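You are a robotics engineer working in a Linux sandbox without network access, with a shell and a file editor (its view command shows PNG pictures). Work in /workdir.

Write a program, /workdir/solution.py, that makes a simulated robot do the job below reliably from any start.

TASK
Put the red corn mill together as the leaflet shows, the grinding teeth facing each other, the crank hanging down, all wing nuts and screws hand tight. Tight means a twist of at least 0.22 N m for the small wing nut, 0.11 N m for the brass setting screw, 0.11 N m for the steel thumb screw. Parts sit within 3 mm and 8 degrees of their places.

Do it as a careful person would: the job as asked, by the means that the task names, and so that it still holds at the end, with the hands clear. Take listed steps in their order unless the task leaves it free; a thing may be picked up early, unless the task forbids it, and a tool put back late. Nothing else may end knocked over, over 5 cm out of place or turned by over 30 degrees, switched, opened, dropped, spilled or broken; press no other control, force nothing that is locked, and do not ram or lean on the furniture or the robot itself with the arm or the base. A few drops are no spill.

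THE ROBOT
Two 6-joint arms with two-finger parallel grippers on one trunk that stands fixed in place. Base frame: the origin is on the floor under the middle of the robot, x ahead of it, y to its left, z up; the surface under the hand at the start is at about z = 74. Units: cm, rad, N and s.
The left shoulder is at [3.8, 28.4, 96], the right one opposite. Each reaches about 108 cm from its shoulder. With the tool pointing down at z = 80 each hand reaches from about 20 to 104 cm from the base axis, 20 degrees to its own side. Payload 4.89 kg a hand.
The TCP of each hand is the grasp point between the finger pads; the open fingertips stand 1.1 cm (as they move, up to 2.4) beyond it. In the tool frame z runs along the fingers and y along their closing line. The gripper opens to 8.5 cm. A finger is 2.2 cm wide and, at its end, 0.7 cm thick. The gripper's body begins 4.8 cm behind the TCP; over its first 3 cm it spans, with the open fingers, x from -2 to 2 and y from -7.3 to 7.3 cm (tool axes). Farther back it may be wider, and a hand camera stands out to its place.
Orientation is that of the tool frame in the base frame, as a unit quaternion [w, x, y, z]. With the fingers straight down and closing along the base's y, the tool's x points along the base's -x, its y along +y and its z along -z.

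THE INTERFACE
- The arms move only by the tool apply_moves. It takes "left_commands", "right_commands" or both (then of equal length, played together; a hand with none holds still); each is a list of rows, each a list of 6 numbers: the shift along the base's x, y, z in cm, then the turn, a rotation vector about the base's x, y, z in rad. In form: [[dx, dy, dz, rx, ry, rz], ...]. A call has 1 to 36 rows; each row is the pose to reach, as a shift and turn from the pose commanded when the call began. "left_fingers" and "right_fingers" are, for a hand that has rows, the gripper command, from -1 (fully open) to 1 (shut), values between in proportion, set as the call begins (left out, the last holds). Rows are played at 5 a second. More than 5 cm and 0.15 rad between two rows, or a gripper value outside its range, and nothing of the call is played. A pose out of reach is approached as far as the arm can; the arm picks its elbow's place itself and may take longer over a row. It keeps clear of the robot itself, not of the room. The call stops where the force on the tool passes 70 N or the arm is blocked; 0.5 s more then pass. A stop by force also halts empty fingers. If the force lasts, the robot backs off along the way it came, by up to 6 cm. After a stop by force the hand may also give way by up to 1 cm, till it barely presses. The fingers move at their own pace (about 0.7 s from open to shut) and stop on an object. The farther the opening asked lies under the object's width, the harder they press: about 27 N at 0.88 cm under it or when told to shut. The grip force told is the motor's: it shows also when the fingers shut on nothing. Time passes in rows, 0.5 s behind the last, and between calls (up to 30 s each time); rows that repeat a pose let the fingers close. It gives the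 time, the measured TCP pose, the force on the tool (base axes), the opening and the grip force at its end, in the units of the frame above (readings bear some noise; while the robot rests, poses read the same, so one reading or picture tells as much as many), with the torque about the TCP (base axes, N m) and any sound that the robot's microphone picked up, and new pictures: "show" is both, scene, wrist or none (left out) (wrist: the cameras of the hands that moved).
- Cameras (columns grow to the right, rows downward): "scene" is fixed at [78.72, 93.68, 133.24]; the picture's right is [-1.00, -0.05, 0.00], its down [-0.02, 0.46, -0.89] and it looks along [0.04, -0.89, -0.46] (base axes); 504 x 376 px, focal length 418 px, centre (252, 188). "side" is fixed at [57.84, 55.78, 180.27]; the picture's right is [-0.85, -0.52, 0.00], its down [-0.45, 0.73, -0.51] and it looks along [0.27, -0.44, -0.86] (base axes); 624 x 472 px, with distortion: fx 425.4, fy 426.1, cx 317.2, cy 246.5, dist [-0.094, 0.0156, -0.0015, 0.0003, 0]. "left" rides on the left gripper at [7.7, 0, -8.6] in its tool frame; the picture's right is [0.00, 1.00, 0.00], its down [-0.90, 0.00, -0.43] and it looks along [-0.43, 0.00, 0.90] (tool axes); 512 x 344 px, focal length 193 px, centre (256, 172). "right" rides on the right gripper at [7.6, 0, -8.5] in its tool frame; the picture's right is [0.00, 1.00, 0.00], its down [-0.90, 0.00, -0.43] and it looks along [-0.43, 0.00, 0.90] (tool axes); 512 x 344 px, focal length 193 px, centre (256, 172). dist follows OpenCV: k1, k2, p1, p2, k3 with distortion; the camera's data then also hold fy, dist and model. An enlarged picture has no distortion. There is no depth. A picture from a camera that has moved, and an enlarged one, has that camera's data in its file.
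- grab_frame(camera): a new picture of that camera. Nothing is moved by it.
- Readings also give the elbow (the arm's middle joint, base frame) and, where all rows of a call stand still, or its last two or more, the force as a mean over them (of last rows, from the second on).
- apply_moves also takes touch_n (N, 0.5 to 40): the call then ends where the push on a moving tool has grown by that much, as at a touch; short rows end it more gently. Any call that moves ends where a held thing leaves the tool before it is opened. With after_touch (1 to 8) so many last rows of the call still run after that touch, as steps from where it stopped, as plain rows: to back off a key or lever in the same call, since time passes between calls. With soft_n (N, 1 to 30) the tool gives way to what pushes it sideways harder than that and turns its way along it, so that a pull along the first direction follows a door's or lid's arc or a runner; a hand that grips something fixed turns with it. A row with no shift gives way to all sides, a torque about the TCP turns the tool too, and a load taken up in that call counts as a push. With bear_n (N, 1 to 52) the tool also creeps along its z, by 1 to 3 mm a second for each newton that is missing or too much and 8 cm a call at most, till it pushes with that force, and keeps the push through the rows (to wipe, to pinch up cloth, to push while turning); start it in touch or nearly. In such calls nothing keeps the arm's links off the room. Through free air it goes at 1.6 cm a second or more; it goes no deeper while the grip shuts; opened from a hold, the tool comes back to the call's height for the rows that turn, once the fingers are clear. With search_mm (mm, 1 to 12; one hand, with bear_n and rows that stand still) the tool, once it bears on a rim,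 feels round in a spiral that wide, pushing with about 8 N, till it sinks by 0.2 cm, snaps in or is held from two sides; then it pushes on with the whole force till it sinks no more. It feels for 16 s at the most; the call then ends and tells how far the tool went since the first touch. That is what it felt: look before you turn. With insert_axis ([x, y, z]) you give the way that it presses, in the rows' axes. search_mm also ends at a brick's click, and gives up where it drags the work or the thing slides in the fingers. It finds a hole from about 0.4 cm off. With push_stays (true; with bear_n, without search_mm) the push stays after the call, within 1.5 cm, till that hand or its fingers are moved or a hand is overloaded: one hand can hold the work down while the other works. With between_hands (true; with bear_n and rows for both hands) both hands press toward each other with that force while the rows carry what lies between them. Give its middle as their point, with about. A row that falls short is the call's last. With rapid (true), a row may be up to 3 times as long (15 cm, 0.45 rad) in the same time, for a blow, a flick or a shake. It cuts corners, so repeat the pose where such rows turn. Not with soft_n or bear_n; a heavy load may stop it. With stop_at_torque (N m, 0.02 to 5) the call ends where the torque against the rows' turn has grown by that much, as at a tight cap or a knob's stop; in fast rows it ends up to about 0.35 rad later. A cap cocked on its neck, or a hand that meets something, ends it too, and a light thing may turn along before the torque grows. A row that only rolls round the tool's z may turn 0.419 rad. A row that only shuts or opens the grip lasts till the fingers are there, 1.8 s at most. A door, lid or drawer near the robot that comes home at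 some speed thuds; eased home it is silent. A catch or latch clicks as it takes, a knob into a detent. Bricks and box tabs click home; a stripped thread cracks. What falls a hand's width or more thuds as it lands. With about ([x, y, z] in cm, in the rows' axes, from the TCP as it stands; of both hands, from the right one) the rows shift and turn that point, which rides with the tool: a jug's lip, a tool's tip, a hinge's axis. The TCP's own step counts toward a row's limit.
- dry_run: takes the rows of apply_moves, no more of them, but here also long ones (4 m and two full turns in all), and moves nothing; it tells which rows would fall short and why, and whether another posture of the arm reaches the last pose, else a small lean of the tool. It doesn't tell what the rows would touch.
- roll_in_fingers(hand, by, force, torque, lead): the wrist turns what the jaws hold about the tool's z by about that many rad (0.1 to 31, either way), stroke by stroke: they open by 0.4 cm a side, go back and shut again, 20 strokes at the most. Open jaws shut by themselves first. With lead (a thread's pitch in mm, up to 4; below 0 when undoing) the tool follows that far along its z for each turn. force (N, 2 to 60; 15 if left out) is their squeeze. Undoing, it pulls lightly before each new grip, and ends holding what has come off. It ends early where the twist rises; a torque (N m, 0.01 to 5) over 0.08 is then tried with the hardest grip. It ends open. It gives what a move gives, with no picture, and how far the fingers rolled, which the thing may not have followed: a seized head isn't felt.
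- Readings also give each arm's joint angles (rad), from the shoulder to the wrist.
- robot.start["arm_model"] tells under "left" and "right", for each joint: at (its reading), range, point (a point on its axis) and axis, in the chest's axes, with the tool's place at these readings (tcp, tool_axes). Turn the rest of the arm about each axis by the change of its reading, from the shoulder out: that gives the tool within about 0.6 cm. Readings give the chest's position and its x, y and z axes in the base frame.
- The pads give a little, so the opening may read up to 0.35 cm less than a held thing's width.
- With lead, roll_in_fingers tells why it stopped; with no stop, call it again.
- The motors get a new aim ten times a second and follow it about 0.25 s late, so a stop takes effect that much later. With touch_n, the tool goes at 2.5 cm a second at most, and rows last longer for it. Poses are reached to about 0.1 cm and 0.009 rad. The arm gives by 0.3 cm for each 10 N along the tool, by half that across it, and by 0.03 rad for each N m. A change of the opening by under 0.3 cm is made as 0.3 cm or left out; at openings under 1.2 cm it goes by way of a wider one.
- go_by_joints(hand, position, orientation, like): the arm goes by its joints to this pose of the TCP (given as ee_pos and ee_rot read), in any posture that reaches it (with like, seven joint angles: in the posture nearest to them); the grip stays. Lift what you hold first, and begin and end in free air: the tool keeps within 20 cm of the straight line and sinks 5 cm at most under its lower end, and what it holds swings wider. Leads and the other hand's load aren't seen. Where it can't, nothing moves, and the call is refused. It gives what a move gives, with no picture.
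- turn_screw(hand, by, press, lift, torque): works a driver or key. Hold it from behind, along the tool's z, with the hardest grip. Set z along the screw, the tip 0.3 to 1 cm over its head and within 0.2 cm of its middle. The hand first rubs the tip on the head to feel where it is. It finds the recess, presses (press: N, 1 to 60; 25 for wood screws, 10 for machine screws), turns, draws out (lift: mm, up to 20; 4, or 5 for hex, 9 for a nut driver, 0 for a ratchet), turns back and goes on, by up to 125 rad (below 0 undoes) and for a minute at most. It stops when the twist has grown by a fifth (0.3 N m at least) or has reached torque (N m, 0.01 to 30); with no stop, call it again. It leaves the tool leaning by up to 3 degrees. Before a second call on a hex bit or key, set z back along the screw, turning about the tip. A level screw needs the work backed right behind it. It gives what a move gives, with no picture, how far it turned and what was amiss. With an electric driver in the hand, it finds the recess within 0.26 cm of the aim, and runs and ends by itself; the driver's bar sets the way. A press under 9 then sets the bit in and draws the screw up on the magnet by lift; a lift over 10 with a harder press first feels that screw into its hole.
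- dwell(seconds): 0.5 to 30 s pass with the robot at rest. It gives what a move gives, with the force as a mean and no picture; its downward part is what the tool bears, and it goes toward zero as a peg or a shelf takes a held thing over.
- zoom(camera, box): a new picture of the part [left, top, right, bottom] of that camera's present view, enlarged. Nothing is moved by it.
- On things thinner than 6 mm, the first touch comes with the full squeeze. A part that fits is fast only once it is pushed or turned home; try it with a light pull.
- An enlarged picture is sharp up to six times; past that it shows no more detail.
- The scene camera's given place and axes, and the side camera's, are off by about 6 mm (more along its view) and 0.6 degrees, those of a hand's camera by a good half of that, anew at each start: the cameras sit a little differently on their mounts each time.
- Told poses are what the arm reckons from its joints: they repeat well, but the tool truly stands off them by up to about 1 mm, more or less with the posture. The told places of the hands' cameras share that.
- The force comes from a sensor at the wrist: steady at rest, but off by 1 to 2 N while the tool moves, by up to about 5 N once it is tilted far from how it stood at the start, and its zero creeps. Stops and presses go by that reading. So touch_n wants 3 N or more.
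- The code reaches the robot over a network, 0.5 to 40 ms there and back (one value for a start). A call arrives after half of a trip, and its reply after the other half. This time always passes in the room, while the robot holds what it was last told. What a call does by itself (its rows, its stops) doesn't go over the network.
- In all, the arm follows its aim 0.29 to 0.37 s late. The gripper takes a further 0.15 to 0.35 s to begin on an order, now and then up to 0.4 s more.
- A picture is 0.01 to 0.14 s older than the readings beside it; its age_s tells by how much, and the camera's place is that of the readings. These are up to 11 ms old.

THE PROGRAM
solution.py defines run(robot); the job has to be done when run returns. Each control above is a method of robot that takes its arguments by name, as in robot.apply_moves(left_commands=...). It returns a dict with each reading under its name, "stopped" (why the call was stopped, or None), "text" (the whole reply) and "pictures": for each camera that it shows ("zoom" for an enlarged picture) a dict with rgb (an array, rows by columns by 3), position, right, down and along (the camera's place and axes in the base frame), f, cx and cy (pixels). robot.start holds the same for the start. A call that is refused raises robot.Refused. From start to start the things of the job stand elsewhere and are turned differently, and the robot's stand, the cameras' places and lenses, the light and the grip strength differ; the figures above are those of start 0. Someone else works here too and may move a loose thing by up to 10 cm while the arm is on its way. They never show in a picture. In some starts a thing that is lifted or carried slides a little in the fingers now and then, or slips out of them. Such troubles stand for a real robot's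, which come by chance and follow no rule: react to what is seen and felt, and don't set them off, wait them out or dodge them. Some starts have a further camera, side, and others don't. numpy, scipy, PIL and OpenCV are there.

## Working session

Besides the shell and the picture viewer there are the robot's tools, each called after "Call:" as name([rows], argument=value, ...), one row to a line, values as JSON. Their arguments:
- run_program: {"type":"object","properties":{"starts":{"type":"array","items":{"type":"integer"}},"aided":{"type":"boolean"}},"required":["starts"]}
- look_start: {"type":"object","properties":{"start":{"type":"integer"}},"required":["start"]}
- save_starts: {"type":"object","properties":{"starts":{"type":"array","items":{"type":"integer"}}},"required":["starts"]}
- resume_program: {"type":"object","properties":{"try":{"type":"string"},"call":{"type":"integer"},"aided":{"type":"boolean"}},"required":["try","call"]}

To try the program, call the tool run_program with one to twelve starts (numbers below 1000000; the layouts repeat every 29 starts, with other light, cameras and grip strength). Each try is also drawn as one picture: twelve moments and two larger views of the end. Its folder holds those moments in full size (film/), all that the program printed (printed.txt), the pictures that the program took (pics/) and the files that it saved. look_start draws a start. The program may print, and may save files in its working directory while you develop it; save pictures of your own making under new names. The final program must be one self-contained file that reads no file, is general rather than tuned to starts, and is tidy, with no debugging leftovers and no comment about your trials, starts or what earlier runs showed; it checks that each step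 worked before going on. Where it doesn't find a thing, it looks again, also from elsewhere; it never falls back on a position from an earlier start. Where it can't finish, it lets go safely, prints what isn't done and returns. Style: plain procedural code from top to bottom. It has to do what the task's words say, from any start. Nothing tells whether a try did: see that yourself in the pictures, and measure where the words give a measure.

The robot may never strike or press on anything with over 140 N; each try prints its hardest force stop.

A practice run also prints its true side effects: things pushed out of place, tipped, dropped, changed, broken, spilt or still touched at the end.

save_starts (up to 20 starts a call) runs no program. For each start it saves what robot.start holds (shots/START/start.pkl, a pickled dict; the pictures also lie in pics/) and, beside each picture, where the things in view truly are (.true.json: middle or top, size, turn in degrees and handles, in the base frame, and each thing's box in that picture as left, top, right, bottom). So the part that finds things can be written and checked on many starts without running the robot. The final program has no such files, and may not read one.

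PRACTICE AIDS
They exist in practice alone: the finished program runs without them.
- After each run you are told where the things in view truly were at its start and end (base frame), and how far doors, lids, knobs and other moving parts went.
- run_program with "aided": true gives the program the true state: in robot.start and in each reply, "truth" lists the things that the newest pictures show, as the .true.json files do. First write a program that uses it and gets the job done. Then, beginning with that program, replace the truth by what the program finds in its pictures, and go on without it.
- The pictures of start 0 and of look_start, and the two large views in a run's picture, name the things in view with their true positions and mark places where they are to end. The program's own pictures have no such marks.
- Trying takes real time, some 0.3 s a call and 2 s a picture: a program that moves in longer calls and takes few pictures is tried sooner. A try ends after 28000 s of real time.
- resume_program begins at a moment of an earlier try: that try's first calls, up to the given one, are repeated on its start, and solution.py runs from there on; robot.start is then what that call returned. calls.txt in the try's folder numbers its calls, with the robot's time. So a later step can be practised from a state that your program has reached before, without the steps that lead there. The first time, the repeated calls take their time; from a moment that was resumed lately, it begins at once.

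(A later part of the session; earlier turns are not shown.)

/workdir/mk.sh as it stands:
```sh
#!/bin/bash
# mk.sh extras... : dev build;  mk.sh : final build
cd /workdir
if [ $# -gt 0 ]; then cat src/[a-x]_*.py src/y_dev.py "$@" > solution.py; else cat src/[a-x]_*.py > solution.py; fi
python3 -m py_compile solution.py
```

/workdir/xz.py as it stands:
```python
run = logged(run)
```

```bash
cd /workdir && cat src/y_dev.py; cat dry.py; cat ed.py; cat p.sh
```

```text
# ---------------------------------------------------------------- development aids
import pickle, time, traceback, base64, os
np.set_printoptions(precision=3, suppress=True, linewidth=200)
DEV = {"n": 0, "pic": 0, "truth": {}, "verbose": False}
_call = call


def call(control, **arguments):
    reply = _call(control, **arguments)
    DEV["n"] += 1
    for t in reply.get("truth") or []:
        DEV["truth"].setdefault(t["name"], []).append(t)
    if (reply.get("stopped") and "as was asked" not in reply["stopped"] and "amount asked" not in reply["stopped"]) or DEV["verbose"] or "heard" in reply["text"] or "sound" in reply["text"]:
        hs = [h for h in hands if h + "_commands" in arguments or arguments.get("hand") == h]
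        for h in hs:
            print(f"  #{DEV['n']} t={reply['time_s']:.0f} {h[0]} p", vec(*reply[h + "_ee_pos"]), "F", reply[h + "_force"], "T", reply[h + "_torque"],
                  "w", reply[h + "_gripper_width"], reply[h + "_finger_force"], "|",
                  " ".join(l for l in reply["text"].split("\n") if not l.startswith(("left_", "right_", "left joints allow", "right joints allow", "chest", "time_s", "truth")))[:300])
    return reply


def note(name, T, guess, found, pictures):
    d = inv(guess) @ T
    rel = inv(where["mill"]) @ T if "mill" in where else T
    if name in SEATS and "mill" in where and distance(rel, SEATS[name]) < 22 and T[2, 3] > 84: tag = f"off seat {(rel - SEATS[name])[:3,3].round(2)} {turn_of(rel @ inv(SEATS[name])).round(3)}"
    else: tag = "" if name == "mill" and distance(T, guess) < 0.2 and len(pictures) == 1 else f"at {T[:3,3].round(2)}"
    if name in CARRIERS.values() and len(pictures) == 1 and T[2, 3] > 84: name_ = "mill"; tag = ""
    else: name_ = name
    print(f"  #{DEV['n']} fit {name_} {tag} moved {(T-guess)[:3,3].round(2)} {angle(T, guess):.3f} found {np.round(found,2)} [{pictures[-1].get('id', DEV['pic'])}]")
    ims = []
    for p in pictures:
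        if "canvas" not in p:
            p["canvas"] = p["rgb"][:, :, ::-1].copy(); p["id"] = DEV["pic"]; DEV["pic"] += 1
        seen = inv(eye(p)) @ T
        pts = outline(p, SHAPES[name], seen, blockers(p, name))[0]
        im = p["canvas"]
        for u in pixels(p, apply(seen, pts)) + 0.5:
            im[int(u[1]), int(u[0])] = (0, 255, 0) if name != "mill" else (255, 255, 0)
        cv2.imwrite(f"fit{p['id']:03d}.png", im)


_measure = measure
def measure(name, guess, pictures, *a, **k):
    T, found, score = _measure(name, guess, pictures, *a, **k)
    if not DEV.get("quiet"): note(name, T, guess, found + [score], pictures)
    return T, found, score


def quiet(f, show):
    def g(*a, **k):
        old = DEV.get("quiet"); DEV["quiet"] = True
        try: r = f(*a, **k)
        finally: DEV["quiet"] = old
        if not old: show(r, *a)
        return r
    return g


def brief(T): return f"{T[:3, 3].round(1)} {turn_of(T).round(2)}"
spot = quiet(spot, lambda r, name, *a: print(f"  #{DEV['n']} spot {name}", [f"{brief(T)} {s:.2f}" for T, f, s in r[:1 if not DEV.get('surveyed') else 3]], [round(float(f[2]), 2) for f in r]))
def show_closest(r, name, guesses, pictures):
    DEV["quiet"] = False
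    if r[1] is None: print(f"  #{DEV['n']} closest {name}: none"); note(name, guesses[0], guesses[0], [0], pictures)
    else: print(f"  #{DEV['n']} closest {name} {r[0]:.2f} of {len(guesses)}", brief(r[1])); measure(name, r[1], pictures, [0.01] * 3 + [0.001] * 3)
_suspects = suspects
def suspects(name):
    DEV["quiet"] = True
    try: found = list(_suspects(name))
    finally: DEV["quiet"] = False
    print(f"  #{DEV['n']} suspects {name}", [str(middle_of(name, T).round(1)) for T in found]); truthful(name)
    yield from found
_put_down = put_down
def put_down(hand):
    name = hands[hand]["load"]; _put_down(hand); print(f"  #{DEV['n']} put down {name}", brief(where[name]))
closest_fit = quiet(closest_fit, show_closest)
def show_grip(ok, hand, pictures, doubt):
    name = hands[hand]["load"]
    guess = pictures[-1]["told"] @ inv(hands[hand]["mount"]) @ DEV["grip"]
    T, found, score = _measure(name, where[name], pictures, [0.01] * 3 + [0.001] * 3)
    note(name, where[name], guess, found + [score], pictures)
    if not ok: print("  slid", brief(inv(DEV["grip"] @ inv(hands[hand]["grip"]))))
_see_grip = quiet(see_grip, show_grip)
def see_grip(hand, *a):
    DEV["grip"] = hands[hand]["grip"]
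    return _see_grip(hand, *a)
def truthful(name):
    word = {"ring": "ring", "first wing nut": "wing", "second wing nut": "wing", "setting screw": "setting", "thumb screw": "thumb", "hopper": "funnel"}.get(name, name)
    print("  truth", [(t["centre"], t["yaw"]) for t in readings.get("truth") or [] if " " + word in " " + t["name"]])
DEV["truthful"] = truthful
_turn_firmly = turn_firmly
def turn_firmly(name, grip, enough):
    hand = PARTS[name]["hand"]; T0 = tool(hand); r = _turn_firmly(name, grip, enough); x = tool(hand)[:3, 0]
    print(f"  #{DEV['n']} firmly {r} by {angle(T0, tool(hand)):.2f} over {twist(name) - enough:.2f} w {width(hand)} phase {(np.arctan2(x[2], x[0]) + np.pi / 2) % np.pi - np.pi / 2:.2f}")
    return r
_close_on = close_on
def close_on(hand, name, grip, tries):
    try: _close_on(hand, name, grip, tries)
    finally: print(f"  #{DEV['n']} close {hand} {name} w={width(hand)} of {grip[1]} tries {tries} grip {brief(grip[0])} z {tool(hand)[:3, 2].round(2)}")
_recover = recover
def recover():
    save("trouble%d" % DEV["n"])
    _recover()
_assemble = assemble
def assemble(name, again):
    if not again: save(name.split()[0])
    DEV["surveyed"] = True
    if again: truthful(name)
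    _assemble(name, again)


_prepared = prepared
def prepared(raw):
    return {**_prepared(raw), "rgb": np.asarray(raw["rgb"])}


def save(tag):
    state = dict(where=where, hands=hands, link={k: v for k, v in link.items() if k not in ("robot", "first pictures")}, n=DEV["n"], pic=DEV["pic"], start=link["robot"].start, readings={k: v for k, v in readings.items() if k != "pictures"})
    pickle.dump(state, open(f"state_{tag}.pkl", "wb"))
    if "first pictures" in link and not os.path.exists("first.pkl"):
        pickle.dump([{**{k: v for k, v in p.items() if k not in ("canvas", "rgb")}, "image": p["image"].astype(np.float16), "maps": {}} for p in link["first pictures"]], open("first.pkl", "wb"))
    print(f"== before {tag} at call {DEV['n']} t={readings['time_s']} cpu={time.process_time():.0f} rss={__import__('resource').getrusage(0).ru_maxrss // 1024}")


class Proxy:
    def __init__(self, robot, start):
        self._r, self.start = robot, start
    def __getattr__(self, k):
        return getattr(self._r, k)


def restore(robot, path):
    state = pickle.load(open(path, "rb"))
    where.update(state["where"]); hands.update(state["hands"]); link.update({"tried": [], **state["link"]})
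    first = os.path.dirname(path) + "/first.pkl"
    if os.path.exists(first): link["first pictures"] = [{**p, "image": p["image"].astype(np.float32)} for p in pickle.load(open(first, "rb"))]
    DEV["n"], DEV["pic"] = state["n"], state["pic"] + 100
    link["robot"] = Proxy(robot, state["start"])
    readings.update(state["start"]); readings.update(robot.start)
    if "left_ee_pos" not in robot.start:
        call("dwell", seconds=0.5)
    for h in hands: hands[h].setdefault("goal", tool(h))


import sys, io
class Tee:
    """all output goes to log.txt; only the last few short lines are printed"""
    def __init__(self): self.f = open("log.txt", "w"); self.out = sys.stdout
    def write(self, s): self.f.write(s); self.f.flush()
    def flush(self): pass
def logged(run):
    def wrapped(robot):
        sys.stdout = tee = Tee()
        try: run(robot)
        except Exception: traceback.print_exc(file=tee)
        sys.stdout = tee.out
        lines = [l for l in open("log.txt").read().split("\n") if l.startswith(("!!", "the mill is", "Trace", "not put", "setback")) and "forced" not in l or "Error" in l]
        print("\n".join(l[:150] for l in lines[-6:]))
    return wrapped
# kinematics-only run of the whole job for any stand: python3 dry.py dx dy yaw [run start] [names...]
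exec(open('/workdir/ol.py').read())
import copy
class Fake:
    class Refused(Exception): pass
    def __init__(self, start):
        self.start = start; self.goal = {}; self.w = {'left': 8.5, 'right': 8.5}; self.t = 0; self.jump = 0; self.q = {}
    def reply(self, stopped=None):
        r = {'stopped': stopped, 'text': '', 'time_s': self.t}
        for h, T in self.goal.items():
            x, y, z, w = Rotation.from_matrix(T[:3, :3]).as_quat()
            r.update({h + '_ee_pos': T[:3, 3].tolist(), h + '_ee_rot': [w, x, y, z], h + '_joint angles': np.insert(self.q[h], 2, 0).tolist(),
                      h + '_gripper_width': self.w[h], h + '_finger_force': 0, h + '_torque': [0, 0, 0], h + '_force': [0, 0, 0]})
        return r
    def dwell(self, seconds): return self.reply()
    def apply_moves(self, **kw):
        for h in self.goal:
            if h + '_commands' not in kw: continue
            if h + '_fingers' in kw: self.w[h] = max((1 - kw[h + '_fingers']) * 4.25, DRY.get('thick', 0) if kw[h + '_fingers'] == 1 else 0)
            S = self.goal[h]; last = S
            for row in kw[h + '_commands']:
                T = pose(turn=row[3:]) @ S; T[:3, 3] = S[:3, 3] + row[:3]; self.t += 0.2
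                if distance(T, last) > 5.001 or angle(T, last) > (0.42 if abs(T[:3, 2] @ last[:3, 2]) > 0.99999 else 0.1501): print('   !! refused row', distance(T, last), angle(T, last))
                last = T; q = reach(h, T)
                if q is None:
                    old = JOINT_RANGE[2, 0]; JOINT_RANGE[2, 0] = 0.04; q = reach(h, T); JOINT_RANGE[2, 0] = old
                    if q is None: print('   !! short', h, T[:3, 3].round(1), traceback.extract_stack()[-6].name, traceback.extract_stack()[-7].name); return self.reply('a row fell short')
                j = np.abs(q - self.q[h]).max()
                if j > 0.5: print(f'   !! joint jump {j:.2f}', h, traceback.extract_stack()[-6].name, traceback.extract_stack()[-7].name)
                self.q[h] = q; self.goal[h] = T
        return self.reply()
DRY = {}
def snapshot(hand, points):
    grippers = [(gripper_shape(round(width(h) + 0.1, 1), 7 if h == hand else 10), inv(camera(hand)) @ tool(h)) for h in hands]
    return {"hand": hand, "told": tool(hand) @ hands[hand]["mount"], "grippers": grippers, "f": 193 * 3, "centre": vec(256, 172) * 3, "size": vec(512, 344) * 3}
def panorama(hand): return snapshot(hand, None)
def shown(p, name):
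    seen = inv(eye(p)) @ where[name]
    a = len(outline(p, SHAPES[name], seen, blockers(p, name))[0]); b = len(outline(p, SHAPES[name], seen, (), margin=-5000)[0])
    return f"{a}/{b}"
def measure(name, guess, pictures, *a): return guess, [0.9] * len(pictures), 0.5
def see_grip(hand, pictures, doubt):
    name = hands[hand]["load"]
    if doubt < 0.2: print('   views', [(p['hand'][0], shown(p, name), eye(p)[:3, 2].round(1).tolist()) for p in pictures], 'q', joints(hand).round(2))
    return True
def close_on(hand, name, grip, tries):
    DRY['thick'] = grip[1]; _close_on(hand, name, grip, tries)
    print(f"   close {hand} tries {tries} z {tool(hand)[:3, 2].round(2)} x {tool(hand)[:3, 0].round(2)}")
_let_go = let_go
def let_go(hand, opening, way=5):
    name = hands[hand]["load"]
    if near_its_seat(name):
        b = off_seat(name)[0]
        print(f"   let go {hand} z {tool(hand)[:3, 2].round(2)} q {joints(hand).round(2)} gap {clearance(hand, joints(hand), opening, surroundings(hand, [name])):.2f} off {np.round(off_seat(name), 2)}")
        where[name] = moved(nearest_seat(name), way_out(name) * (0.65 if name in THREADS else max(b, 0)))
    _let_go(hand, opening, way)
def twist(name): return DRY.get('twist', 0) * (width(PARTS[name]['hand']) < 1)
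_roll = roll
def roll(hand, grip, by, *a, **k):
    r = _roll(hand, grip, by, *a, **k)
    if 'stop_at_torque' in k and not hands[hand]['load']:
        DRY['strokes'] = DRY.get('strokes', 0) + 1
        if DRY['strokes'] > 3: DRY['strokes'] = 0; DRY['twist'] = 0.6; return 'torque'
    return r
_tighten = tighten
def tighten(name, snug=False):
    DRY['twist'] = 0.6 * snug; DRY['thick'] = PARTS[name]['grips'][0][1]; _tighten(name, snug)
turn_firmly = _turn_firmly
def save(tag): pass
_best_stroke = best_stroke
def best_stroke(name):
    s = _best_stroke(name); h = PARTS[name]['hand']; s and traceback.extract_stack()[-2].name != 'choose_hand' and print('   stroke z', s[0][:3, 2].round(2), 'q', reach(h, s[0]).round(2)); return s
_glide = glide
def glide(hand, path, **k):
    if traceback.extract_stack()[-2].name == 'start_thread' and k.get('touch_n') == 5 and distance(path[0], tool(hand)) > 0.45 and (path[0] - tool(hand))[:3, 3] @ way_out(hands[hand]['load']) > 0: return 'touch'
    return _glide(hand, path, **k)
def sights():
    global spot, calibrate
    keep = dict(where); where.clear()
    spot = lambda *a: [(keep['mill'], [1], 1)]
    calibrate = lambda views: (print('   eyes', [(p['hand'][0], eye(p)[:3, 2].round(1).tolist()) for p in views[2:]]), [p['hand'] for p in views])[1]
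    try: find_mill([overview(s) for s in STATIONS][0])
    except Setback as e: print('   SETBACK', e)
    where.update(keep)
def setup(dx, dy, yaw, r=(42, 18), tag='ring'):
    st = ostate(r, tag); M = where['mill']
    S = pose((dx, dy, 0)) @ pose(M[:3, 3]) @ spin(Z, yaw) @ pose(-M[:3, 3])
    for k in where: where[k] = S @ where[k]
    fake = Fake(st['start']); link['robot'] = fake
    for h in hands:
        T = aim((52, 22 * SIDE[h] + 0.7 * dy, 113), -Z, -X)
        fake.goal[h] = T; fake.q[h] = reach(h, T); hands[h]['goal'] = T; hands[h]['load'] = None
    readings.update(fake.reply())
    return fake
def job(names=None):
    for name in SEATS:
        if names and name.split()[0] not in names:
            where[name] = seat_of(name); continue
        t0 = time.process_time(); print('==', name)
        try: _assemble(name, False)
        except Setback as e:
            print('   SETBACK', e, [f.name for f in traceback.extract_tb(e.__traceback__)][1:6])
            where[name] = seat_of(name)
            for h in hands:
                T = parking(h); link['robot'].goal[h] = T; link['robot'].q[h] = reach(h, T); hands[h].update(goal=T, load=None)
            readings.update(link['robot'].reply())
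        print(f'   cpu {time.process_time() - t0:.0f}')
if __name__ == '__main__' and len(sys.argv) > 3:
    setup(*map(float, sys.argv[1:4]), r=tuple(map(int, os.environ.get('ST', '42,18').split(','))))
    if not sys.argv[4:] or 'survey' in sys.argv: sights()
    job(sys.argv[4:])
def sub(path, old, new):
    path='/workdir/src/'+path+'.py'
    s=open(path).read()
    assert s.count(old)==1,(path,old[:60],s.count(old))
    open(path,'w').write(s.replace(old,new))
def span(path, a, b, new):
    path='/workdir/src/'+path+'.py'
    s=open(path).read()
    i=s.index(a); j=s.index(b,i) if b else len(s)
    open(path,'w').write(s[:i]+new+s[j:])
#!/bin/bash
# prints of a run without the mill's registrations: p.sh RUN[_startN] [width]
for d in /workdir/runs/$(printf %03d $((10#${1%%_*})))_$( [[ $1 == *_* ]] && echo start${1##*_} || echo '*'); do
echo "### $d"; grep -v "fit mill  moved" $( [ -f $d/log.txt ] && echo $d/log.txt || echo $d/printed.txt) | sed 's/| None | *$//; s/  */ /g' | cut -c1-${2:-200}
done
```

```bash
cd /workdir && ./mk.sh xz.py && (nohup sh -c 'for a in "0 20 0" "0 -10 0" "0 10 0" "-10 0 0" "0 0 0.1" "0 0 -0.1"; do echo "##### $a"; python3 dry.py $a; done' > /tmp/dry_all.txt 2>&1 &)
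```

```text
(no output)
```

Call:
run_program(starts=[21,5], aided=true)

```text
start 21: the program ran to its end; ended at 3469 s after 1308 calls; force stops 0; side effects: pm hopper on the floor; picture: runs/047_start21/film.png
truly, at the start (base frame, cm): notched grinding ring middle [80.5, 14.9, 79.0], turned 90.0 degrees; feed auger middle [70.2, 7.4, 77.8], turned 0.0 degrees; hubbed grinding disc middle [80.5, 8.6, 79.1], turned 90.0 degrees; brass thrust thimble middle [82.2, -18.8, 75.8], turned -96.0 degrees; bridge yoke middle [81.1, 5.1, 76.1], turned 91.0 degrees; brass shaft collar middle [70.5, -29.4, 75.4], turned -88.0 degrees; mill crank middle [73.3, -44.2, 75.4], turned -96.0 degrees; arched plate guard middle [70.5, -15.0, 77.6], turned -90.0 degrees; funnel hopper middle [69.1, -66.7, 79.4], turned -85.0 degrees; wooden hopper cover middle [91.3, -61.4, 76.0], turned -72.0 degrees; small wing nut middle [87.9, 12.4, 75.9], turned -103.0 degrees; small wing nut middle [91.5, 10.2, 75.9], turned -90.0 degrees; brass setting screw middle [91.5, 4.2, 77.2], turned -90.0 degrees; steel thumb screw middle [70.5, -34.5, 77.2], turned -90.0 degrees
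truly, at the end (base frame, cm): notched grinding ring middle [85.5, -20.1, 90.4], turned 87.0 degrees; feed auger middle [85.5, -26.6, 90.4], turned 6.0 degrees; hubbed grinding disc middle [85.6, -18.6, 90.4], turned 5.0 degrees; brass thrust thimble middle [85.5, -16.7, 90.4], turned 0.0 degrees; bridge yoke middle [85.5, -15.0, 90.4], turned -174.0 degrees; brass shaft collar middle [70.5, -29.4, 75.4], turned -88.0 degrees; mill crank middle [73.3, -44.2, 75.4], turned -96.0 degrees; arched plate guard middle [70.5, -15.0, 77.6], turned -90.0 degrees; funnel hopper middle [21.8, -133.7, 4.1], turned 133.0 degrees; wooden hopper cover middle [91.3, -61.4, 76.0], turned -72.0 degrees; small wing nut middle [87.9, 12.4, 75.9], turned -103.0 degrees; small wing nut middle [79.9, -13.8, 90.5], turned 180.0 degrees; brass setting screw middle [91.5, 4.2, 77.2], turned -90.0 degrees; steel thumb screw middle [70.5, -34.5, 77.2], turned -90.0 degrees
setback: the first wing nut is not to be seen
setback: the first wing nut is not where it was
setback: the first wing nut is not to be seen
setback: the first wing nut is not to be seen
setback: the first wing nut is not to be seen
not put on: first wing nut, second wing nut, setting screw, collar, crank, thumb screw, guard, hopper, cover

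start 5: the program ran to its end; ended at 1786 s after 814 calls; force stops 0; side effects: none; picture: runs/047_start5/film.png
truly, at the start (base frame, cm): notched grinding ring middle [80.5, 34.9, 79.0], turned 90.0 degrees; feed auger middle [70.2, 27.4, 77.8], turned 0.0 degrees; hubbed grinding disc middle [80.5, 28.6, 79.1], turned 90.0 degrees; brass thrust thimble middle [79.1, -5.4, 75.8], turned -79.0 degrees; bridge yoke middle [81.1, 22.2, 76.1], turned 82.0 degrees; brass shaft collar middle [73.1, -5.5, 75.4], turned -72.0 degrees; mill crank middle [73.0, -26.8, 75.4], turned -100.0 degrees; arched plate guard middle [70.5, 5.0, 77.6], turned -90.0 degrees; funnel hopper middle [74.2, -47.3, 79.4], turned -82.0 degrees; wooden hopper cover middle [104.4, -27.2, 76.0], turned -113.0 degrees; small wing nut middle [87.8, 35.9, 75.9], turned -100.0 degrees; small wing nut middle [87.3, 27.9, 75.9], turned -94.0 degrees; brass setting screw middle [91.5, 24.2, 77.2], turned -90.0 degrees; steel thumb screw middle [70.5, -14.5, 77.2], turned -90.0 degrees
truly, at the end (base frame, cm): notched grinding ring middle [85.5, -0.1, 90.4], turned 87.0 degrees; feed auger middle [85.5, -6.6, 90.4], turned 178.0 degrees; hubbed grinding disc middle [85.5, 1.4, 90.4], turned 178.0 degrees; brass thrust thimble middle [85.5, 3.3, 90.4], turned 0.0 degrees; bridge yoke middle [85.5, 5.0, 90.4], turned -167.0 degrees; brass shaft collar middle [85.5, -13.8, 90.4], turned 180.0 degrees; mill crank middle [85.4, -18.7, 84.7], turned -93.0 degrees; arched plate guard middle [85.5, -0.5, 95.1], turned -90.0 degrees; funnel hopper middle [85.5, -6.0, 99.3], turned 6.0 degrees; wooden hopper cover middle [85.4, -6.0, 105.9], turned -126.0 degrees; small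 wing nut middle [91.1, 6.2, 90.5], turned -180.0 degrees; small wing nut middle [79.9, 6.2, 90.5], turned 180.0 degrees; brass setting screw middle [85.5, 6.1, 90.4], turned 0.0 degrees; steel thumb screw middle [85.4, -15.7, 93.1], turned -33.0 degrees
the mill is put together
```

```bash
cd /workdir; ./p.sh 47_21 230 | head -220
```

```text
### /workdir/runs/047_start21
 #56 spot mill ['[ 85.8 -19.2 90.2] [-0. 0. 0.] 0.42'] [0.42, 0.39, 0.29, 0.29, 0.23, 0.19, 0.18, 0.12]
 #56 fit mill at [ 85.22 -19.49 90.7 ] moved [-0.57 -0.24 0.47] 0.009 found [0.82 0.42] [1]
 #78 fit mill at [ 85.64 -19.74 90.68] moved [ 0.12 -0.31 0.18] 0.004 found [0.83 0.46] [6]
 #78 fit mill at [ 85.66 -19.81 90.52] moved [ 0.14 -0.38 0.02] 0.003 found [0.87 0.43] [7]
 #78 fit mill at [ 85.21 -19.76 90.45] moved [-0.3 -0.33 -0.05] 0.006 found [0.86 0.38] [8]
 #78 fit mill at [ 85.65 -19.89 90.53] moved [ 0.13 -0.47 0.03] 0.003 found [0.83 0.29] [9]
 #78 spot hopper ['[ 69.2 -66.6 74. ] [-0.01 -0. -0.01] 0.18'] [0.18, 0.12, 0.11, 0.11, 0.11, 0.1, 0.08, 0.07]
 #78 spot cover ['[ 91.5 -61.4 73.9] [-0. -0. -0.01] 0.40'] [0.4, 0.23, 0.17, 0.14, 0.13, 0.13, 0.11, 0.08]
 #78 spot crank ['[ 79.3 -41.3 75.2] [ 0.08 1.57 -0.07] 0.46'] [0.46, 0.19, 0.18, 0.18, 0.17, 0.16, 0.13, 0.13]
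 #78 spot auger ['[70.1 14.4 77.5] [-0. 0.02 0. ] 0.38'] [0.38, 0.37, 0.11, 0.11, 0.11, 0.09, 0.09, 0.08]
 #78 spot ring ['[80.5 15.4 78.8] [ 0. 0.02 -3.14] 0.41'] [0.41, 0.4, 0.32, 0.3, 0.29, 0.24, 0.22, 0.18]
 #78 spot disc ['[80.5 7.8 78.8] [0. 0. 0.] 0.34'] [0.34, 0.27, 0.27, 0.26, 0.25, 0.15, 0.14, 0.06]
 #78 spot guard ['[ 70.5 -16.5 76.8] [-0.03 -0.01 0.01] 0.43'] [0.43, 0.42, 0.32, 0.31, 0.21, 0.18, 0.18, 0.17]
 #78 spot yoke ['[81.1 5.1 75.8] [ 0. -0. -0.01] 0.42'] [0.42, 0.36, 0.33, 0.32, 0.31, 0.31, 0.29, 0.13]
 #78 spot collar ['[ 70.5 -29.4 74.8] [-0. -0. 0.] 0.44'] [0.44, 0.18, 0.17, 0.17, 0.16, 0.16, 0.09, 0.07]
 #78 spot thimble ['[ 82.2 -18.7 74.9] [ 0. -0. -0.] 0.44'] [0.44, 0.29, 0.22, 0.21, 0.21, 0.21, 0.2, 0.2]
 #78 spot thumb screw ['[ 70.6 -34.5 75.1] [ 0. -0.01 -1.57] 0.35'] [0.35, 0.35, 0.29, 0.28, 0.27, 0.27, 0.19, 0.18]
 #78 spot setting screw ['[91.5 4.3 75. ] [-0. 0. -1.57] 0.33'] [0.33, 0.31, 0.22, 0.21, 0.21, 0.21, 0.2, 0.2]
 #78 spot first wing nut ['[91.4 10.3 74.9] [-0. -0. -1.57] 0.36'] [0.36, 0.35, 0.35, 0.35, 0.23, 0.22, 0.22, 0.21]
 #78 spot second wing nut ['[87.8 12.5 74.8] [ 0. 0. -1.78] 0.35'] [0.35, 0.35, 0.23, 0.22, 0.22, 0.21, 0.21, 0.19]
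 #78 spot hopper ['[98.2 -1. 73.8] [-0. 0.01 0.01] 0.09'] [0.09, 0.09, 0.08, 0.08, 0.07, 0.07, 0.06, 0.06]
 #82 closest hopper 0.35 of 1 [97.7 -2. 73.4] [-0.08 0.1 0.01]
 #82 fit hopper at [97.7 -1.95 73.38] moved [0. 0. 0.] 0.000 found [0.25 0.22 0.09] [10]
 #82 closest hopper 0.41 of 115 [102.7 8.4 76.6] [ 0.84 -1.02 0.94]
 #82 fit hopper at [102.71 8.42 76.62] moved [-0. 0. 0.] 0.000 found [0.33 0.29 0.11] [11]
 #82 closest hopper 0.74 of 1501 [104.8 -0.7 85.5] [-2.37 -1.02 0.92]
 #82 fit hopper at [104.83 -0.72 85.48] moved [-0. -0. 0.] 0.000 found [0.7 0.32 0.24] [11]
 #87 closest hopper 0.33 of 1 [102.5 -0.9 74.3] [-0.07 -0.08 -0.01]
 #87 fit hopper at [102.54 -0.92 74.33] moved [-0. 0. 0.] 0.000 found [0.24 0.26 0.07] [12]
 #87 closest hopper 0.52 of 115 [108.6 -2.6 78.4] [-0.47 -1.11 -0.88]
 #87 fit hopper at [108.62 -2.62 78.44] moved [-0. 0. 0.] 0.000 found [0.34 0.4 0.13] [13]
 #87 closest hopper 0.65 of 1501 [105.6 -1.6 85.5] [ 1.32 -1.09 -1.36]
 #87 fit hopper at [105.57 -1.6 85.52] moved [0. 0. 0.] 0.000 found [0.2 0.69 0.2 ] [13]
 #92 closest hopper 0.27 of 1 [103.6 2.2 74.1] [ 0.01 -0.05 0.02]
 #92 fit hopper at [103.64 2.16 74.05] moved [-0. 0. -0.] 0.000 found [0.25 0.15 0.05] [14]
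 #92 closest hopper 0.52 of 115 [102.4 -3.2 75.9] [-1.07 -0.84 -1.76]
 #92 fit hopper at [102.44 -3.25 75.88] moved [ 0. -0. 0.] 0.000 found [0.39 0.37 0.13] [15]
 #92 closest hopper 0.69 of 1501 [109.7 0.1 84.3] [-1.76 -0.92 1.31]
 #92 fit hopper at [109.68 0.13 84.31] moved [ 0. -0. 0.] 0.000 found [0.23 0.68 0.2 ] [15]
 #148 suspects hopper ['[107.9 12.8 78.1]', '[105.8 10.1 80.8]', '[107.7 12.4 78.3]', '[107.1 6.9 77.9]', '[105.9 -1.8 78. ]', '[ 92.8 -13.8 78. ]']
 truth [([69.1, -66.7, 79.4], -85.0)]
 #154 closest hopper 0.45 of 1 [102.3 14.6 76.1] [ 1.53 -0.22 2.37]
 #154 fit hopper at [102.33 14.58 76.06] moved [-0. -0. -0.] 0.000 found [0.27 0.4 0.12] [16]
 #154 closest hopper 0.69 of 115 [112.9 6.6 80.2] [-0.94 -1.21 -1.25]
 #154 fit hopper at [112.86 6.57 80.19] moved [ 0. 0. -0.] 0.000 found [0.71 0.15 0.24] [17]
 #154 closest hopper 0.65 of 1501 [112.1 6.3 80.9] [-1.37 -0.34 -0.17]
 #154 fit hopper at [112.06 6.35 80.85] moved [ 0. -0. -0.] 0.000 found [0.69 0.13 0.23] [17]
 #159 closest hopper 0.35 of 1 [109. 5. 77.5] [-0.51 -1.03 -1. ]
 #159 fit hopper at [109.01 5.05 77.52] moved [-0. 0. -0.] 0.000 found [0.36 0.17 0.09] [18]
 #159 closest hopper 0.53 of 115 [102.7 11.4 75.7] [1.64 0.13 2.59]
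 #159 fit hopper at [102.74 11.41 75.66] moved [ 0. -0. 0.] 0.000 found [0.34 0.43 0.15] [19]
 #159 closest hopper 0.67 of 1501 [105. 6.3 86.5] [-0.86 1.59 1.07]
 #159 fit hopper at [104.97 6.33 86.53] moved [ 0. -0. 0.] 0.000 found [0.17 0.68 0.21] [19]
 #165 closest hopper 0.50 of 1 [102.2 11.5 75.7] [1.58 0.26 2.65]
 #165 fit hopper at [102.21 11.47 75.66] moved [-0. -0. -0.] 0.000 found [0.32 0.38 0.13] [20]
 #165 closest hopper 0.57 of 115 [104.2 4.7 75.5] [-1.08 -0.87 -1.74]
 #165 fit hopper at [104.24 4.68 75.54] moved [-0. -0. 0.] 0.000 found [0.47 0.36 0.16] [21]
 #165 closest hopper 0.69 of 1501 [110. 4.8 80.7] [-1.59 -0.45 -0.74]
 #165 fit hopper at [110.01 4.78 80.68] moved [-0. 0. -0.] 0.000 found [0.18 0.69 0.27] [21]
 #170 closest hopper 0.41 of 1 [102. 7.4 75.2] [ 1.48 -0.08 2.55]
 #170 fit hopper at [102.05 7.39 75.23] moved [ 0. -0. 0.] 0.000 found [0.25 0.35 0.09] [22]
 #170 closest hopper 0.57 of 115 [101.5 5.1 76.6] [1.57 0.23 2.66]
 #170 fit hopper at [101.51 5.07 76.55] moved [ 0. -0. 0.] 0.000 found [0.32 0.49 0.14] [23]
 #170 closest hopper 0.57 of 1501 [110.1 3.5 83.1] [ 2.26 -0.68 -1.78]
 #170 fit hopper at [110.1 3.51 83.13] moved [-0. 0. -0.] 0.000 found [0.24 0.57 0.15] [23]
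 #176 closest hopper 0.56 of 1 [99.9 -1.3 76. ] [1.65 0. 2.49]
 #176 fit hopper at [99.86 -1.33 75.96] moved [-0. -0. 0.] 0.000 found [0.33 0.41 0.15] [24]
 #176 closest hopper 0.60 of 115 [110.4 -7.8 80.2] [-0.48 -1.13 -0.9 ]
 #176 fit hopper at [110.43 -7.8 80.23] moved [0. 0. 0.] 0.000 found [0.23 0.59 0.14] [25]
 #176 closest hopper 0.56 of 1501 [99.9 -1.3 76. ] [1.65 0. 2.49]
 #176 fit hopper at [99.86 -1.33 75.96] moved [-0. -0. 0.] 0.000 found [0.33 0.41 0.15] [25]
 #183 closest hopper 0.32 of 1 [ 87. -12.8 75.2] [ 1.57 -0.11 2.46]
 #183 fit hopper at [ 86.97 -12.85 75.25] moved [-0. 0. -0.] 0.000 found [0.17 0.29 0.08] [26]
 #183 closest hopper 0.41 of 115 [88.9 -9.9 86.5] [ 2.95 0.79 -0.1 ]
 #183 fit hopper off seat [ 3.35 15.99 -7.33] [ 2.957 0.785 -0.098] moved [ 0. -0. -0.] 0.000 found [0.28 0.29 0.13] [27]
 #183 closest hopper 0.63 of 1501 [ 96.6 -17.8 85.8] [-0.26 -2.25 0.13]
 #183 fit hopper off seat [11.07 8.09 -8.05] [-0.261 -2.245 0.125] moved [ 0. 0. -0.] 0.000 found [0.7 0.18 0.19] [27]
setback: the hopper is not to be seen
== before trouble183 at call 183 t=410.6 cpu=266 rss=926
 #240 spot mill ['[ 85.3 -19.2 90.7] [-0. 0.01 -0. ] 0.38'] [0.38, 0.38, 0.38, 0.3, 0.23, 0.22, 0.17, 0.13]
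 #240 fit mill at [ 85.51 -19.46 90.45] moved [ 0.17 -0.28 -0.21] 0.005 found [0.81 0.42] [28]
 #240 fit mill at [ 85.52 -19.64 90.35] moved [ 0.18 -0.46 -0.31] 0.009 found [0.84 0.45] [29]
 #262 fit mill at [ 85.62 -19.7 90.67] moved [ 0.16 -0.26 0.12] 0.007 found [0.84 0.48] [34]
 #262 fit mill at [ 85.69 -19.83 90.54] moved [ 0.22 -0.39 -0.01] 0.004 found [0.85 0.39] [35]
 #262 fit mill at [ 85.22 -19.79 90.41] moved [-0.25 -0.34 -0.14] 0.004 found [0.85 0.35] [36]
 #262 fit mill at [ 85.63 -19.88 90.54] moved [ 0.17 -0.44 -0.01] 0.004 found [0.81 0.31] [37]
 #262 spot hopper ['[ 69.2 -66.7 74. ] [-0.01 0. 0.02] 0.18'] [0.18, 0.12, 0.12, 0.12, 0.09, 0.09, 0.06, 0.06]
 #262 spot cover ['[ 91.5 -61.4 73.9] [-0. -0. 0.02] 0.38'] [0.38, 0.25, 0.16, 0.15, 0.14, 0.11, 0.09, 0.07]
 #262 spot crank ['[ 79.3 -41.3 75.2] [ 0.08 1.57 -0.07] 0.46'] [0.46, 0.19, 0.19, 0.16, 0.16, 0.16, 0.15, 0.13]
 #262 spot auger ['[70.2 14.4 77.5] [0. 0.02 0. ] 0.34'] [0.34, 0.33, 0.22, 0.12, 0.1, 0.09, 0.09, 0.08]
 #262 spot ring ['[80.4 14.6 78.8] [ 0. 0. -0.] 0.41'] [0.41, 0.4, 0.31, 0.29, 0.28, 0.23, 0.22, 0.19]
 #262 spot disc ['[80.5 7.7 78.8] [ 0. -0. 0.] 0.36'] [0.36, 0.27, 0.27, 0.24, 0.23, 0.15, 0.06, 0.05]
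 #262 spot guard ['[ 70.5 -16.5 76.8] [-0.03 -0. 0.01] 0.44'] [0.44, 0.33, 0.32, 0.19, 0.18, 0.17, 0.17, 0.15]
 #262 spot yoke ['[81.1 5. 75.8] [ 0. -0. -0.01] 0.43'] [0.43, 0.38, 0.32, 0.31, 0.31, 0.3, 0.29, 0.13]
 #262 spot collar ['[ 70.5 -29.5 74.8] [-0. -0. -0.] 0.44'] [0.44, 0.24, 0.18, 0.17, 0.16, 0.16, 0.15, 0.15]
 #262 spot thimble ['[ 82.2 -18.8 74.8] [-0. -0. -0.] 0.43'] [0.43, 0.27, 0.22, 0.21, 0.2, 0.2, 0.18, 0.18]
 #262 spot thumb screw ['[ 70.6 -34.5 75.1] [ 0. -0. -1.57] 0.35'] [0.35, 0.33, 0.29, 0.27, 0.27, 0.26, 0.24, 0.21]
 #262 spot setting screw ['[91.5 4.3 75. ] [-0. 0. -1.57] 0.33'] [0.33, 0.32, 0.22, 0.21, 0.21, 0.21, 0.2, 0.2]
 #262 spot first wing nut ['[91.4 10.3 74.9] [0. 0. 1.57] 0.40'] [0.4, 0.4, 0.38, 0.37, 0.36, 0.35, 0.34, 0.22]
 #262 spot second wing nut ['[87.8 12.5 74.8] [ 0. -0. -1.78] 0.40'] [0.4, 0.38, 0.34, 0.25, 0.24, 0.22, 0.21, 0.19]
 #262 spot hopper ['[104.3 -17.5 74.8] [ 0.02 -0.01 0.03] 0.09'] [0.09, 0.09, 0.08, 0.08, 0.08, 0.06, 0.06, 0.05]
 #266 closest hopper 0.37 of 1 [104. -17.9 75.1] [-0.04 0.05 0.02]
 #266 fit hopper at [104.01 -17.89 75.15] moved [-0. -0. -0.] 0.000 found [0.3 0.28 0.1 ] [38]
 #266 closest hopper 0.60 of 115 [106.3 -14.7 79.9] [ 0.66 -1.11 0.58]
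 #266 fit hopper at [106.34 -14.67 79.89] moved [ 0. -0. -0.] 0.000 found [0.67 0.2 0.16] [39]
 #266 closest hopper 0.71 of 1501 [108.7 -18.2 80.7] [-1. -1.32 0.78]
 #266 fit hopper at [108.72 -18.18 80.71] moved [-0. -0. -0.] 0.000 found [0.27 0.69 0.21] [39]
 #271 closest hopper 0.28 of 1 [104.2 7.2 74.1] [ 0.05 -0.01 -0.02]
 #271 fit hopper at [104.17 7.19 74.14] moved [ 0. 0. -0.] 0.000 found [0.24 0.19 0.06] [40]
 #271 closest hopper 0.50 of 115 [103.5 8.9 76.4] [ 1.16 -0.85 1.43]
 #271 fit hopper at [103.52 8.88 76.39] moved [-0. 0. -0.] 0.000 found [0.39 0.33 0.13] [41]
 #271 closest hopper 0.71 of 1501 [110.3 3.7 83.7] [-0.29 -1.75 0.04]
 #271 fit hopper at [110.32 3.67 83.73] moved [-0. 0. 0.] 0.000 found [0.35 0.59 0.18] [41]
 #276 closest hopper 0.36 of 1 [97.6 -2. 73.3] [-0.07 0.1 -0.01]
 #276 fit hopper at [97.59 -1.99 73.31] moved [-0. 0. 0.] 0.000 found [0.25 0.28 0.09] [42]
 #276 closest hopper 0.48 of 115 [100.7 6.6 78.3] [ 1.08 -0.82 1.44]
 #276 fit hopper at [100.7 6.64 78.33] moved [-0. 0. -0.] 0.000 found [0.38 0.29 0.13] [43]
 #276 closest hopper 0.76 of 1501 [104.4 -2.2 85.7] [-0.32 -2.34 -0. ]
 #276 fit hopper at [104.39 -2.22 85.7 ] moved [ 0. -0. -0.] 0.000 found [0.69 0.38 0.22] [43]
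 #332 suspects hopper ['[107.9 12.7 78.1]', '[108. 12.9 77.9]', '[106. 10.2 80.7]', '[103.3 1.8 79.5]', '[107.2 -19.1 80.7]', '[107.4 8.1 77.8]']
 truth [([69.1, -66.7, 79.4], -85.0)]
 #338 closest hopper 0.44 of 1 [102.4 14.7 76.1] [ 1.52 -0.27 2.39]
 #338 fit hopper at [102.39 14.67 76.14] moved [ 0. -0. 0.] 0.000 found [0.27 0.35 0.12] [44]
 #338 closest hopper 0.64 of 115 [109.4 5.6 77.8] [-0.78 -1.15 -1.11]
 #338 fit hopper at [109.44 5.63 77.76] moved [0. 0. 0.] 0.000 found [0.28 0.58 0.21] [45]
 #338 closest hopper 0.70 of 1501 [112.8 6.6 80.1] [-1.37 -0.35 -0.18]
 #338 fit hopper at [112.85 6.58 80.11] moved [ 0. -0. 0.] 0.000 found [0.72 0.16 0.24] [45]
 #344 closest hopper 0.41 of 1 [102.6 14.4 76.5] [ 1.73 -0.12 2.31]
 #344 fit hopper at [102.63 14.4 76.5 ] moved [-0. 0. -0.] 0.000 found [0.25 0.38 0.1 ] [46]
 #344 closest hopper 0.48 of 115 [112.7 5.6 80.9] [-0.79 -1.2 -1.15]
 #344 fit hopper at [112.67 5.63 80.91] moved [ 0. -0. 0.] 0.000 found [0.27 0.37 0.16] [47]
 #344 closest hopper 0.65 of 1501 [112.2 6.4 80.7] [-1.37 -0.35 -0.18]
 #344 fit hopper at [112.17 6.39 80.67] moved [-0. 0. -0.] 0.000 found [0.67 0.14 0.24] [47]
 #349 closest hopper 0.39 of 1 [109.4 5.1 77.7] [-0.51 -1.08 -0.98]
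 #349 fit hopper at [109.43 5.09 77.72] moved [-0. 0. -0.] 0.000 found [0.36 0.19 0.12] [48]
 #349 closest hopper 0.52 of 115 [109.7 13.3 78.7] [ 0.57 -1.15 0.71]
 #349 fit hopper at [109.73 13.26 78.71] moved [ 0. -0. -0.] 0.000 found [0.45 0.32 0.16] [49]
 #349 closest hopper 0.75 of 1501 [104.2 6.7 86.9] [-0.85 1.6 1.06]
 #349 fit hopper at [104.16 6.66 86.9 ] moved [ 0. -0. 0.] 0.000 found [0.27 0.7 0.26] [49]
 #354 closest hopper 0.43 of 1 [101.7 7.7 78.5] [ 1.19 -0.86 1.39]
 #354 fit hopper at [101.74 7.67 78.46] moved [-0. -0. -0.] 0.000 found [0.35 0.26 0.11] [50]
 #354 closest hopper 0.52 of 115 [101.3 -3. 76. ] [-1.12 -0.81 -1.79]
 #354 fit hopper at [101.27 -3.01 75.96] moved [0. 0. 0.] 0.000 found [0.37 0.39 0.14] [51]
 #354 closest hopper 0.71 of 1501 [110.3 2.3 83.1] [-2.33 0.06 1.89]
 #354 fit hopper at [110.28 2.35 83.06] moved [ 0. 0. -0.] 0.000 found [0.27 0.71 0.21] [51]
 #359 closest hopper 0.39 of 1 [102.4 -17. 78.6] [ 1.62 -0.13 2.36]
 #359 fit hopper at [102.37 -17.05 78.56] moved [ 0. -0. -0.] 0.000 found [0.24 0.33 0.1 ] [52]
 #359 closest hopper 0.51 of 115 [104.8 -13.6 80.7] [ 1.56 -0.38 2.03]
 #359 fit hopper at [104.81 -13.6 80.72] moved [ 0. 0. -0.] 0.000 found [0.4 0.35 0.13] [53]
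 #359 closest hopper 0.72 of 1501 [106.3 -17.3 78.8] [-0.56 0.36 -2.23]
 #359 fit hopper at [106.29 -17.32 78.8 ] moved [ 0. 0. -0.] 0.000 found [0.45 0.53 0.2 ] [53]
 #365 closest hopper 0.40 of 1 [101.1 7.8 75.3] [1.72 0.04 2.45]
 #365 fit hopper at [101.11 7.76 75.28] moved [-0. -0. -0.] 0.000 found [0.26 0.33 0.1 ] [54]
 #365 closest hopper 0.66 of 115 [109.1 6.3 77.7] [-0.77 -1.19 -1.13]
 #365 fit hopper at [109.09 6.28 77.71] moved [ 0. 0. -0.] 0.000 found [0.76 0.11 0.23] [55]
 #365 closest hopper 0.66 of 1501 [108.8 6.1 77.9] [-1.13 1.14 1.83]
 #365 fit hopper at [108.84 6.14 77.94] moved [0. 0. 0.] 0.000 found [0.74 0.12 0.23] [55]
 #370 closest ring 1.20 of 1 [80.5 14.7 79. ] [-0. 0.01 0. ]
 #370 fit ring at [80.49 14.73 79.04] moved [-0. 0. -0.] 0.000 found [0.77 0.82 0.42] [56]
== before ring at call 370 t=853.7 cpu=529 rss=926
 #374 fit ring at [80.47 14.55 79.03] moved [-0.02 -0.18 -0.01] 0.005 found [0.85 0.45] [58]
 #377 fit ring at [80.5 14.65 79.16] moved [0.02 0.1 0.12] 0.008 found [0.66 0.66 0.35] [59]
 #379 fit ring at [80.49 14.67 79.06] moved [-0.01 0.02 -0.1 ] 0.017 found [0.87 0.49] [60]
 #380 close left ring w=0.8 of 0.8 tries 2 grip [-3.5 0.4 4.5] [0. 2.48 0. ] z [ 0.61 -0.01 -0.79]
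 #385 fit mill at [ 85.64 -19.43 90.48] moved [0.1 0.18 0.08] 0.001 found [0.79 0.27] [62]
 #385 fit ring off seat [-0.02 2.24 -0.16] [-0.005 -0.004 -0.004] moved [-0.03 0.12 -0.02] 0.006 found [0.92 0.8 0.42] [62]
 #388 fit mill at [ 85.63 -19.44 90.47] moved [0.09 0.17 0.07] 0.001 found [0.76 0.23] [64]
 #388 fit ring off seat [-0.06 1.32 -0.12] [-0.003 0.013 -0.001] moved [-0.01 0.13 -0.14] 0.011 found [0.95 0.76 0.45] [64]
 slid [0. 0.1 0.1] [ 0. 0.01 -0. ]
 #392 fit ring off seat [-0.07 2.14 -0.1 ] [-0.004 -0.006 -0.001] moved [0. 0.01 0.01] 0.011 found [0.93 0.85 0.44] [66]
 #395 fit mill at [ 85.64 -19.46 90.49] moved [0.1 0.15 0.09] 0.001 found [0.75 0.23] [68]
 #395 fit ring off seat [ 0.03 1.27 -0.03] [-0.003 -0.001 -0.001] moved [ 0.02 0.01 -0. ] 0.006 found [0.94 0.88 0.46] [68]
 #402 fit ring off seat [ 0.01 0.03 -0.09] [0.003 0.017 0.001] moved [-0.08 -0.14 -0.24] 0.012 found [0.95 0.88 0.53] [70]
== before auger at call 402 t=919.1 cpu=543 rss=926
 #406 fit auger at [70.36 14.71 77.65] moved [0.18 0.28 0.18] 0.001 found [0.78 0.35] [71]
 #408 fit auger at [70.28 14.64 77.74] moved [-0.07 -0.06 0.1 ] 0.007 found [0.83 0.57 0.3 ] [72]
 #410 fit auger at [70.28 14.41 77.78] moved [-0. -0.24 0.03] 0.062 found [0.81 0.25] [73]
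 #411 close left auger w=3.95 of 3.98 tries 2 grip [ 0. -4.1 0.7] [ 1.75 1.75 -0.74] z [-0.03 -0.72 -0.7 ]
 #416 fit auger off seat [ 0.07 19.04 -0. ] [-0. 0.061 0.004] moved [ 0.12 -0.33 0.06] 0.063 found [0.79 0.81 0.35] [75]
 slid [-0.3 0.2 0.2] [ 0.04 0. -0.05]
 #420 fit auger off seat [-0.05 19.37 -0.1 ] [-0.001 0.008 -0.001] moved [ 0. -0. 0.] 0.005 found [0.79 0.81 0.35] [77]
 #423 fit auger off seat [ 0.03 18.29 -0.02] [-0.002 -0.001 -0.002] moved [ 0. -0. 0.] 0.005 found [0.79 0.81 0.35] [79]
 #427 fit auger off seat [-0.03 11.97 -0.02] [ 0.002 -0.001 -0.001] moved [ 0. -0. -0.] 0.005 found [0.84 0.81 0.33] [81]
 #433 fit auger off seat [ 0.03 6.76 -0.27] [-0.028 0.003 -0.002] moved [-0.1 0.17 -0.38] 0.033 found [0.88 0.81 0.33] [83]
 #437 close left auger w=1.6 of 1.6 tries 0 grip [-0. 2.9 1.1] [ 1.76 1.76 -0.73] z [-0.01 -0.73 -0.69]
 #444 fit auger off seat [ 0.04 0.05 -0.06] [ 0.004 0.01 -0.004] moved [0.02 0.04 0.02] 0.009 found [0.86 0.81 0.43] [85]
== before disc at call 444 t=1002.0 cpu=562 rss=926
 #448 fit disc at [80.71 7.87 78.92] moved [0.2 0.13 0.09] 0.004 found [0.92 0.5 ] [86]
 #450 fit disc at [80.56 7.82 79.05] moved [-0.15 -0.06 0.13] 0.009 found [0.96 0.71 0.42] [87]
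 #452 fit disc at [80.6 7.79 79.05] moved [ 0.04 -0.03 -0. ] 0.016 found [0.75 0.38] [88]
 #453 close left disc w=3.15 of 3.18 tries 2 grip [0. 3. 1.1] [ 1.79 1.79 -0.69] z [-0.01 -0.67 -0.74]
 #458 fit disc off seat [ 0.07 4.67 -0.05] [ 0.009 0.004 -0. ] moved [ 0.16 -0.16 0.03] 0.009 found [0.9 0.85 0.46] [90]
 slid [-0.2 0.1 0.1] [ 0. 0.01 -0. ]
 #462 fit disc off seat [-0.08 4.81 -0.12] [ 0.003 0.003 -0.001] moved [ 0.01 0. -0. ] 0.002 found [0.9 0.87 0.46] [92]
 #465 fit disc off seat [0.02 3.82 0.02] [-0.004 0.001 -0.001] moved [0.01 0.01 0. ] 0.003 found [0.89 0.85 0.44] [94]
 #472 fit disc off seat [ 0.06 0.05 -0.09] [ 0.003 0.01 -0.008] moved [-0.1 0.14 -0.15] 0.012 found [0.88 0.8 0.41] [96]
== before thimble at call 472 t=1055.4 cpu=574 rss=926
 #477 fit thimble at [ 82.31 -18.57 75. ] moved [0.07 0.19 0.17] 0.005 found [0.93 0.49] [97]
 #480 fit thimble at [ 82.22 -18.63 75.05] moved [-0.09 -0.06 0.04] 0.005 found [0.93 0.92 0.5 ] [98]
 #482 fit thimble at [ 82.18 -18.74 74.98] moved [-0.04 -0.11 -0.07] 0.007 found [0.97 0.58] [99]
 #483 close left thimble w=1.96 of 2 tries 2 grip [0. 1.7 2.4] [ 1.58 -1.58 0.91] z [ 0.01 -0.87 -0.5 ]
 #490 fit thimble off seat [ 0.19 2.65 -0.22] [-0.009 2.62 -0. ] moved [ 0.22 -0.1 -0.05] 0.008 found [0.9 0.82 0.46] [101]
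 slid [-0. 0.1 0.2] [-0.01 0. -0.01]
 #494 fit thimble off seat [-0.04 2.75 -0.17] [ 0.001 2.62 -0.006] moved [0. 0. 0.01] 0.002 found [0.91 0.83 0.48] [103]
 #497 fit thimble off seat [-0.04 1.71 0.03] [0.004 2.624 0.007] moved [0.01 0. 0.01] 0.002 found [0.92 0.89 0.47] [105]
 #504 fit thimble off seat [ 0.04 0.02 -0.1 ] [ 0.006 2.615 -0. ] moved [-0.07 0.09 -0.25] 0.008 found [0.9 0.92 0.56] [107]
== before yoke at call 504 t=1138.8 cpu=596 rss=926
 #508 fit yoke at [81.04 4.76 75.89] moved [-0.04 -0.27 0.08] 0.021 found [0.53 0.4 ] [108]
 #510 fit yoke at [81.14 5.13 76.12] moved [0.1 0.37 0.23] 0.013 found [0.51 0.93 0.43] [109]
 #512 fit yoke at [81.13 5.19 76.09] moved [-0.01 0.06 -0.03] 0.012 found [0.91 0.53] [110]
 #513 close left yoke w=1.41 of 1.41 tries 2 grip [-0.9 0.2 2.5] [0. 2.79 0. ] z [ 0.34 -0. -0.94]
 #518 fit yoke off seat [-0.05 3.09 -0.24] [-0.011 -0.007 -0.003] moved [ 0.01 0.15 -0.22] 0.009 found [0.78 0.92 0.51] [112]
 slid [0.1 0.2 0.2] [ 0.01 -0. -0. ]
 #522 fit yoke off seat [-0.11 2.92 -0. ] [-0.007 0.007 -0.003] moved [-0.03 0.01 0.02] 0.004 found [0.84 0.97 0.51] [114]
 #525 fit mill at [ 85.65 -19.43 90.46] moved [0.11 0.17 0.06] 0.001 found [0.81 0.28] [116]
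 #525 fit yoke off seat [ 0.02 2.12 -0.04] [-0.001 0.002 -0.003] moved [-0.03 0.01 0.02] 0.005 found [0.88 0.9 0.48] [116]
 #538 fit yoke off seat [ 0.02 0.05 -0.05] [ 0.003 -0.003 -0. ] moved [ 0.02 0.05 -0.05] 0.004 found [0.9 0.84 0.42] [118]
== before first at call 538 t=1202.0 cpu=606 rss=926
 #541 fit first wing nut at [91.5 10.5 74.97] moved [0.1 0.15 0.12] 0.003 found [0.91 0.45] [119]
```

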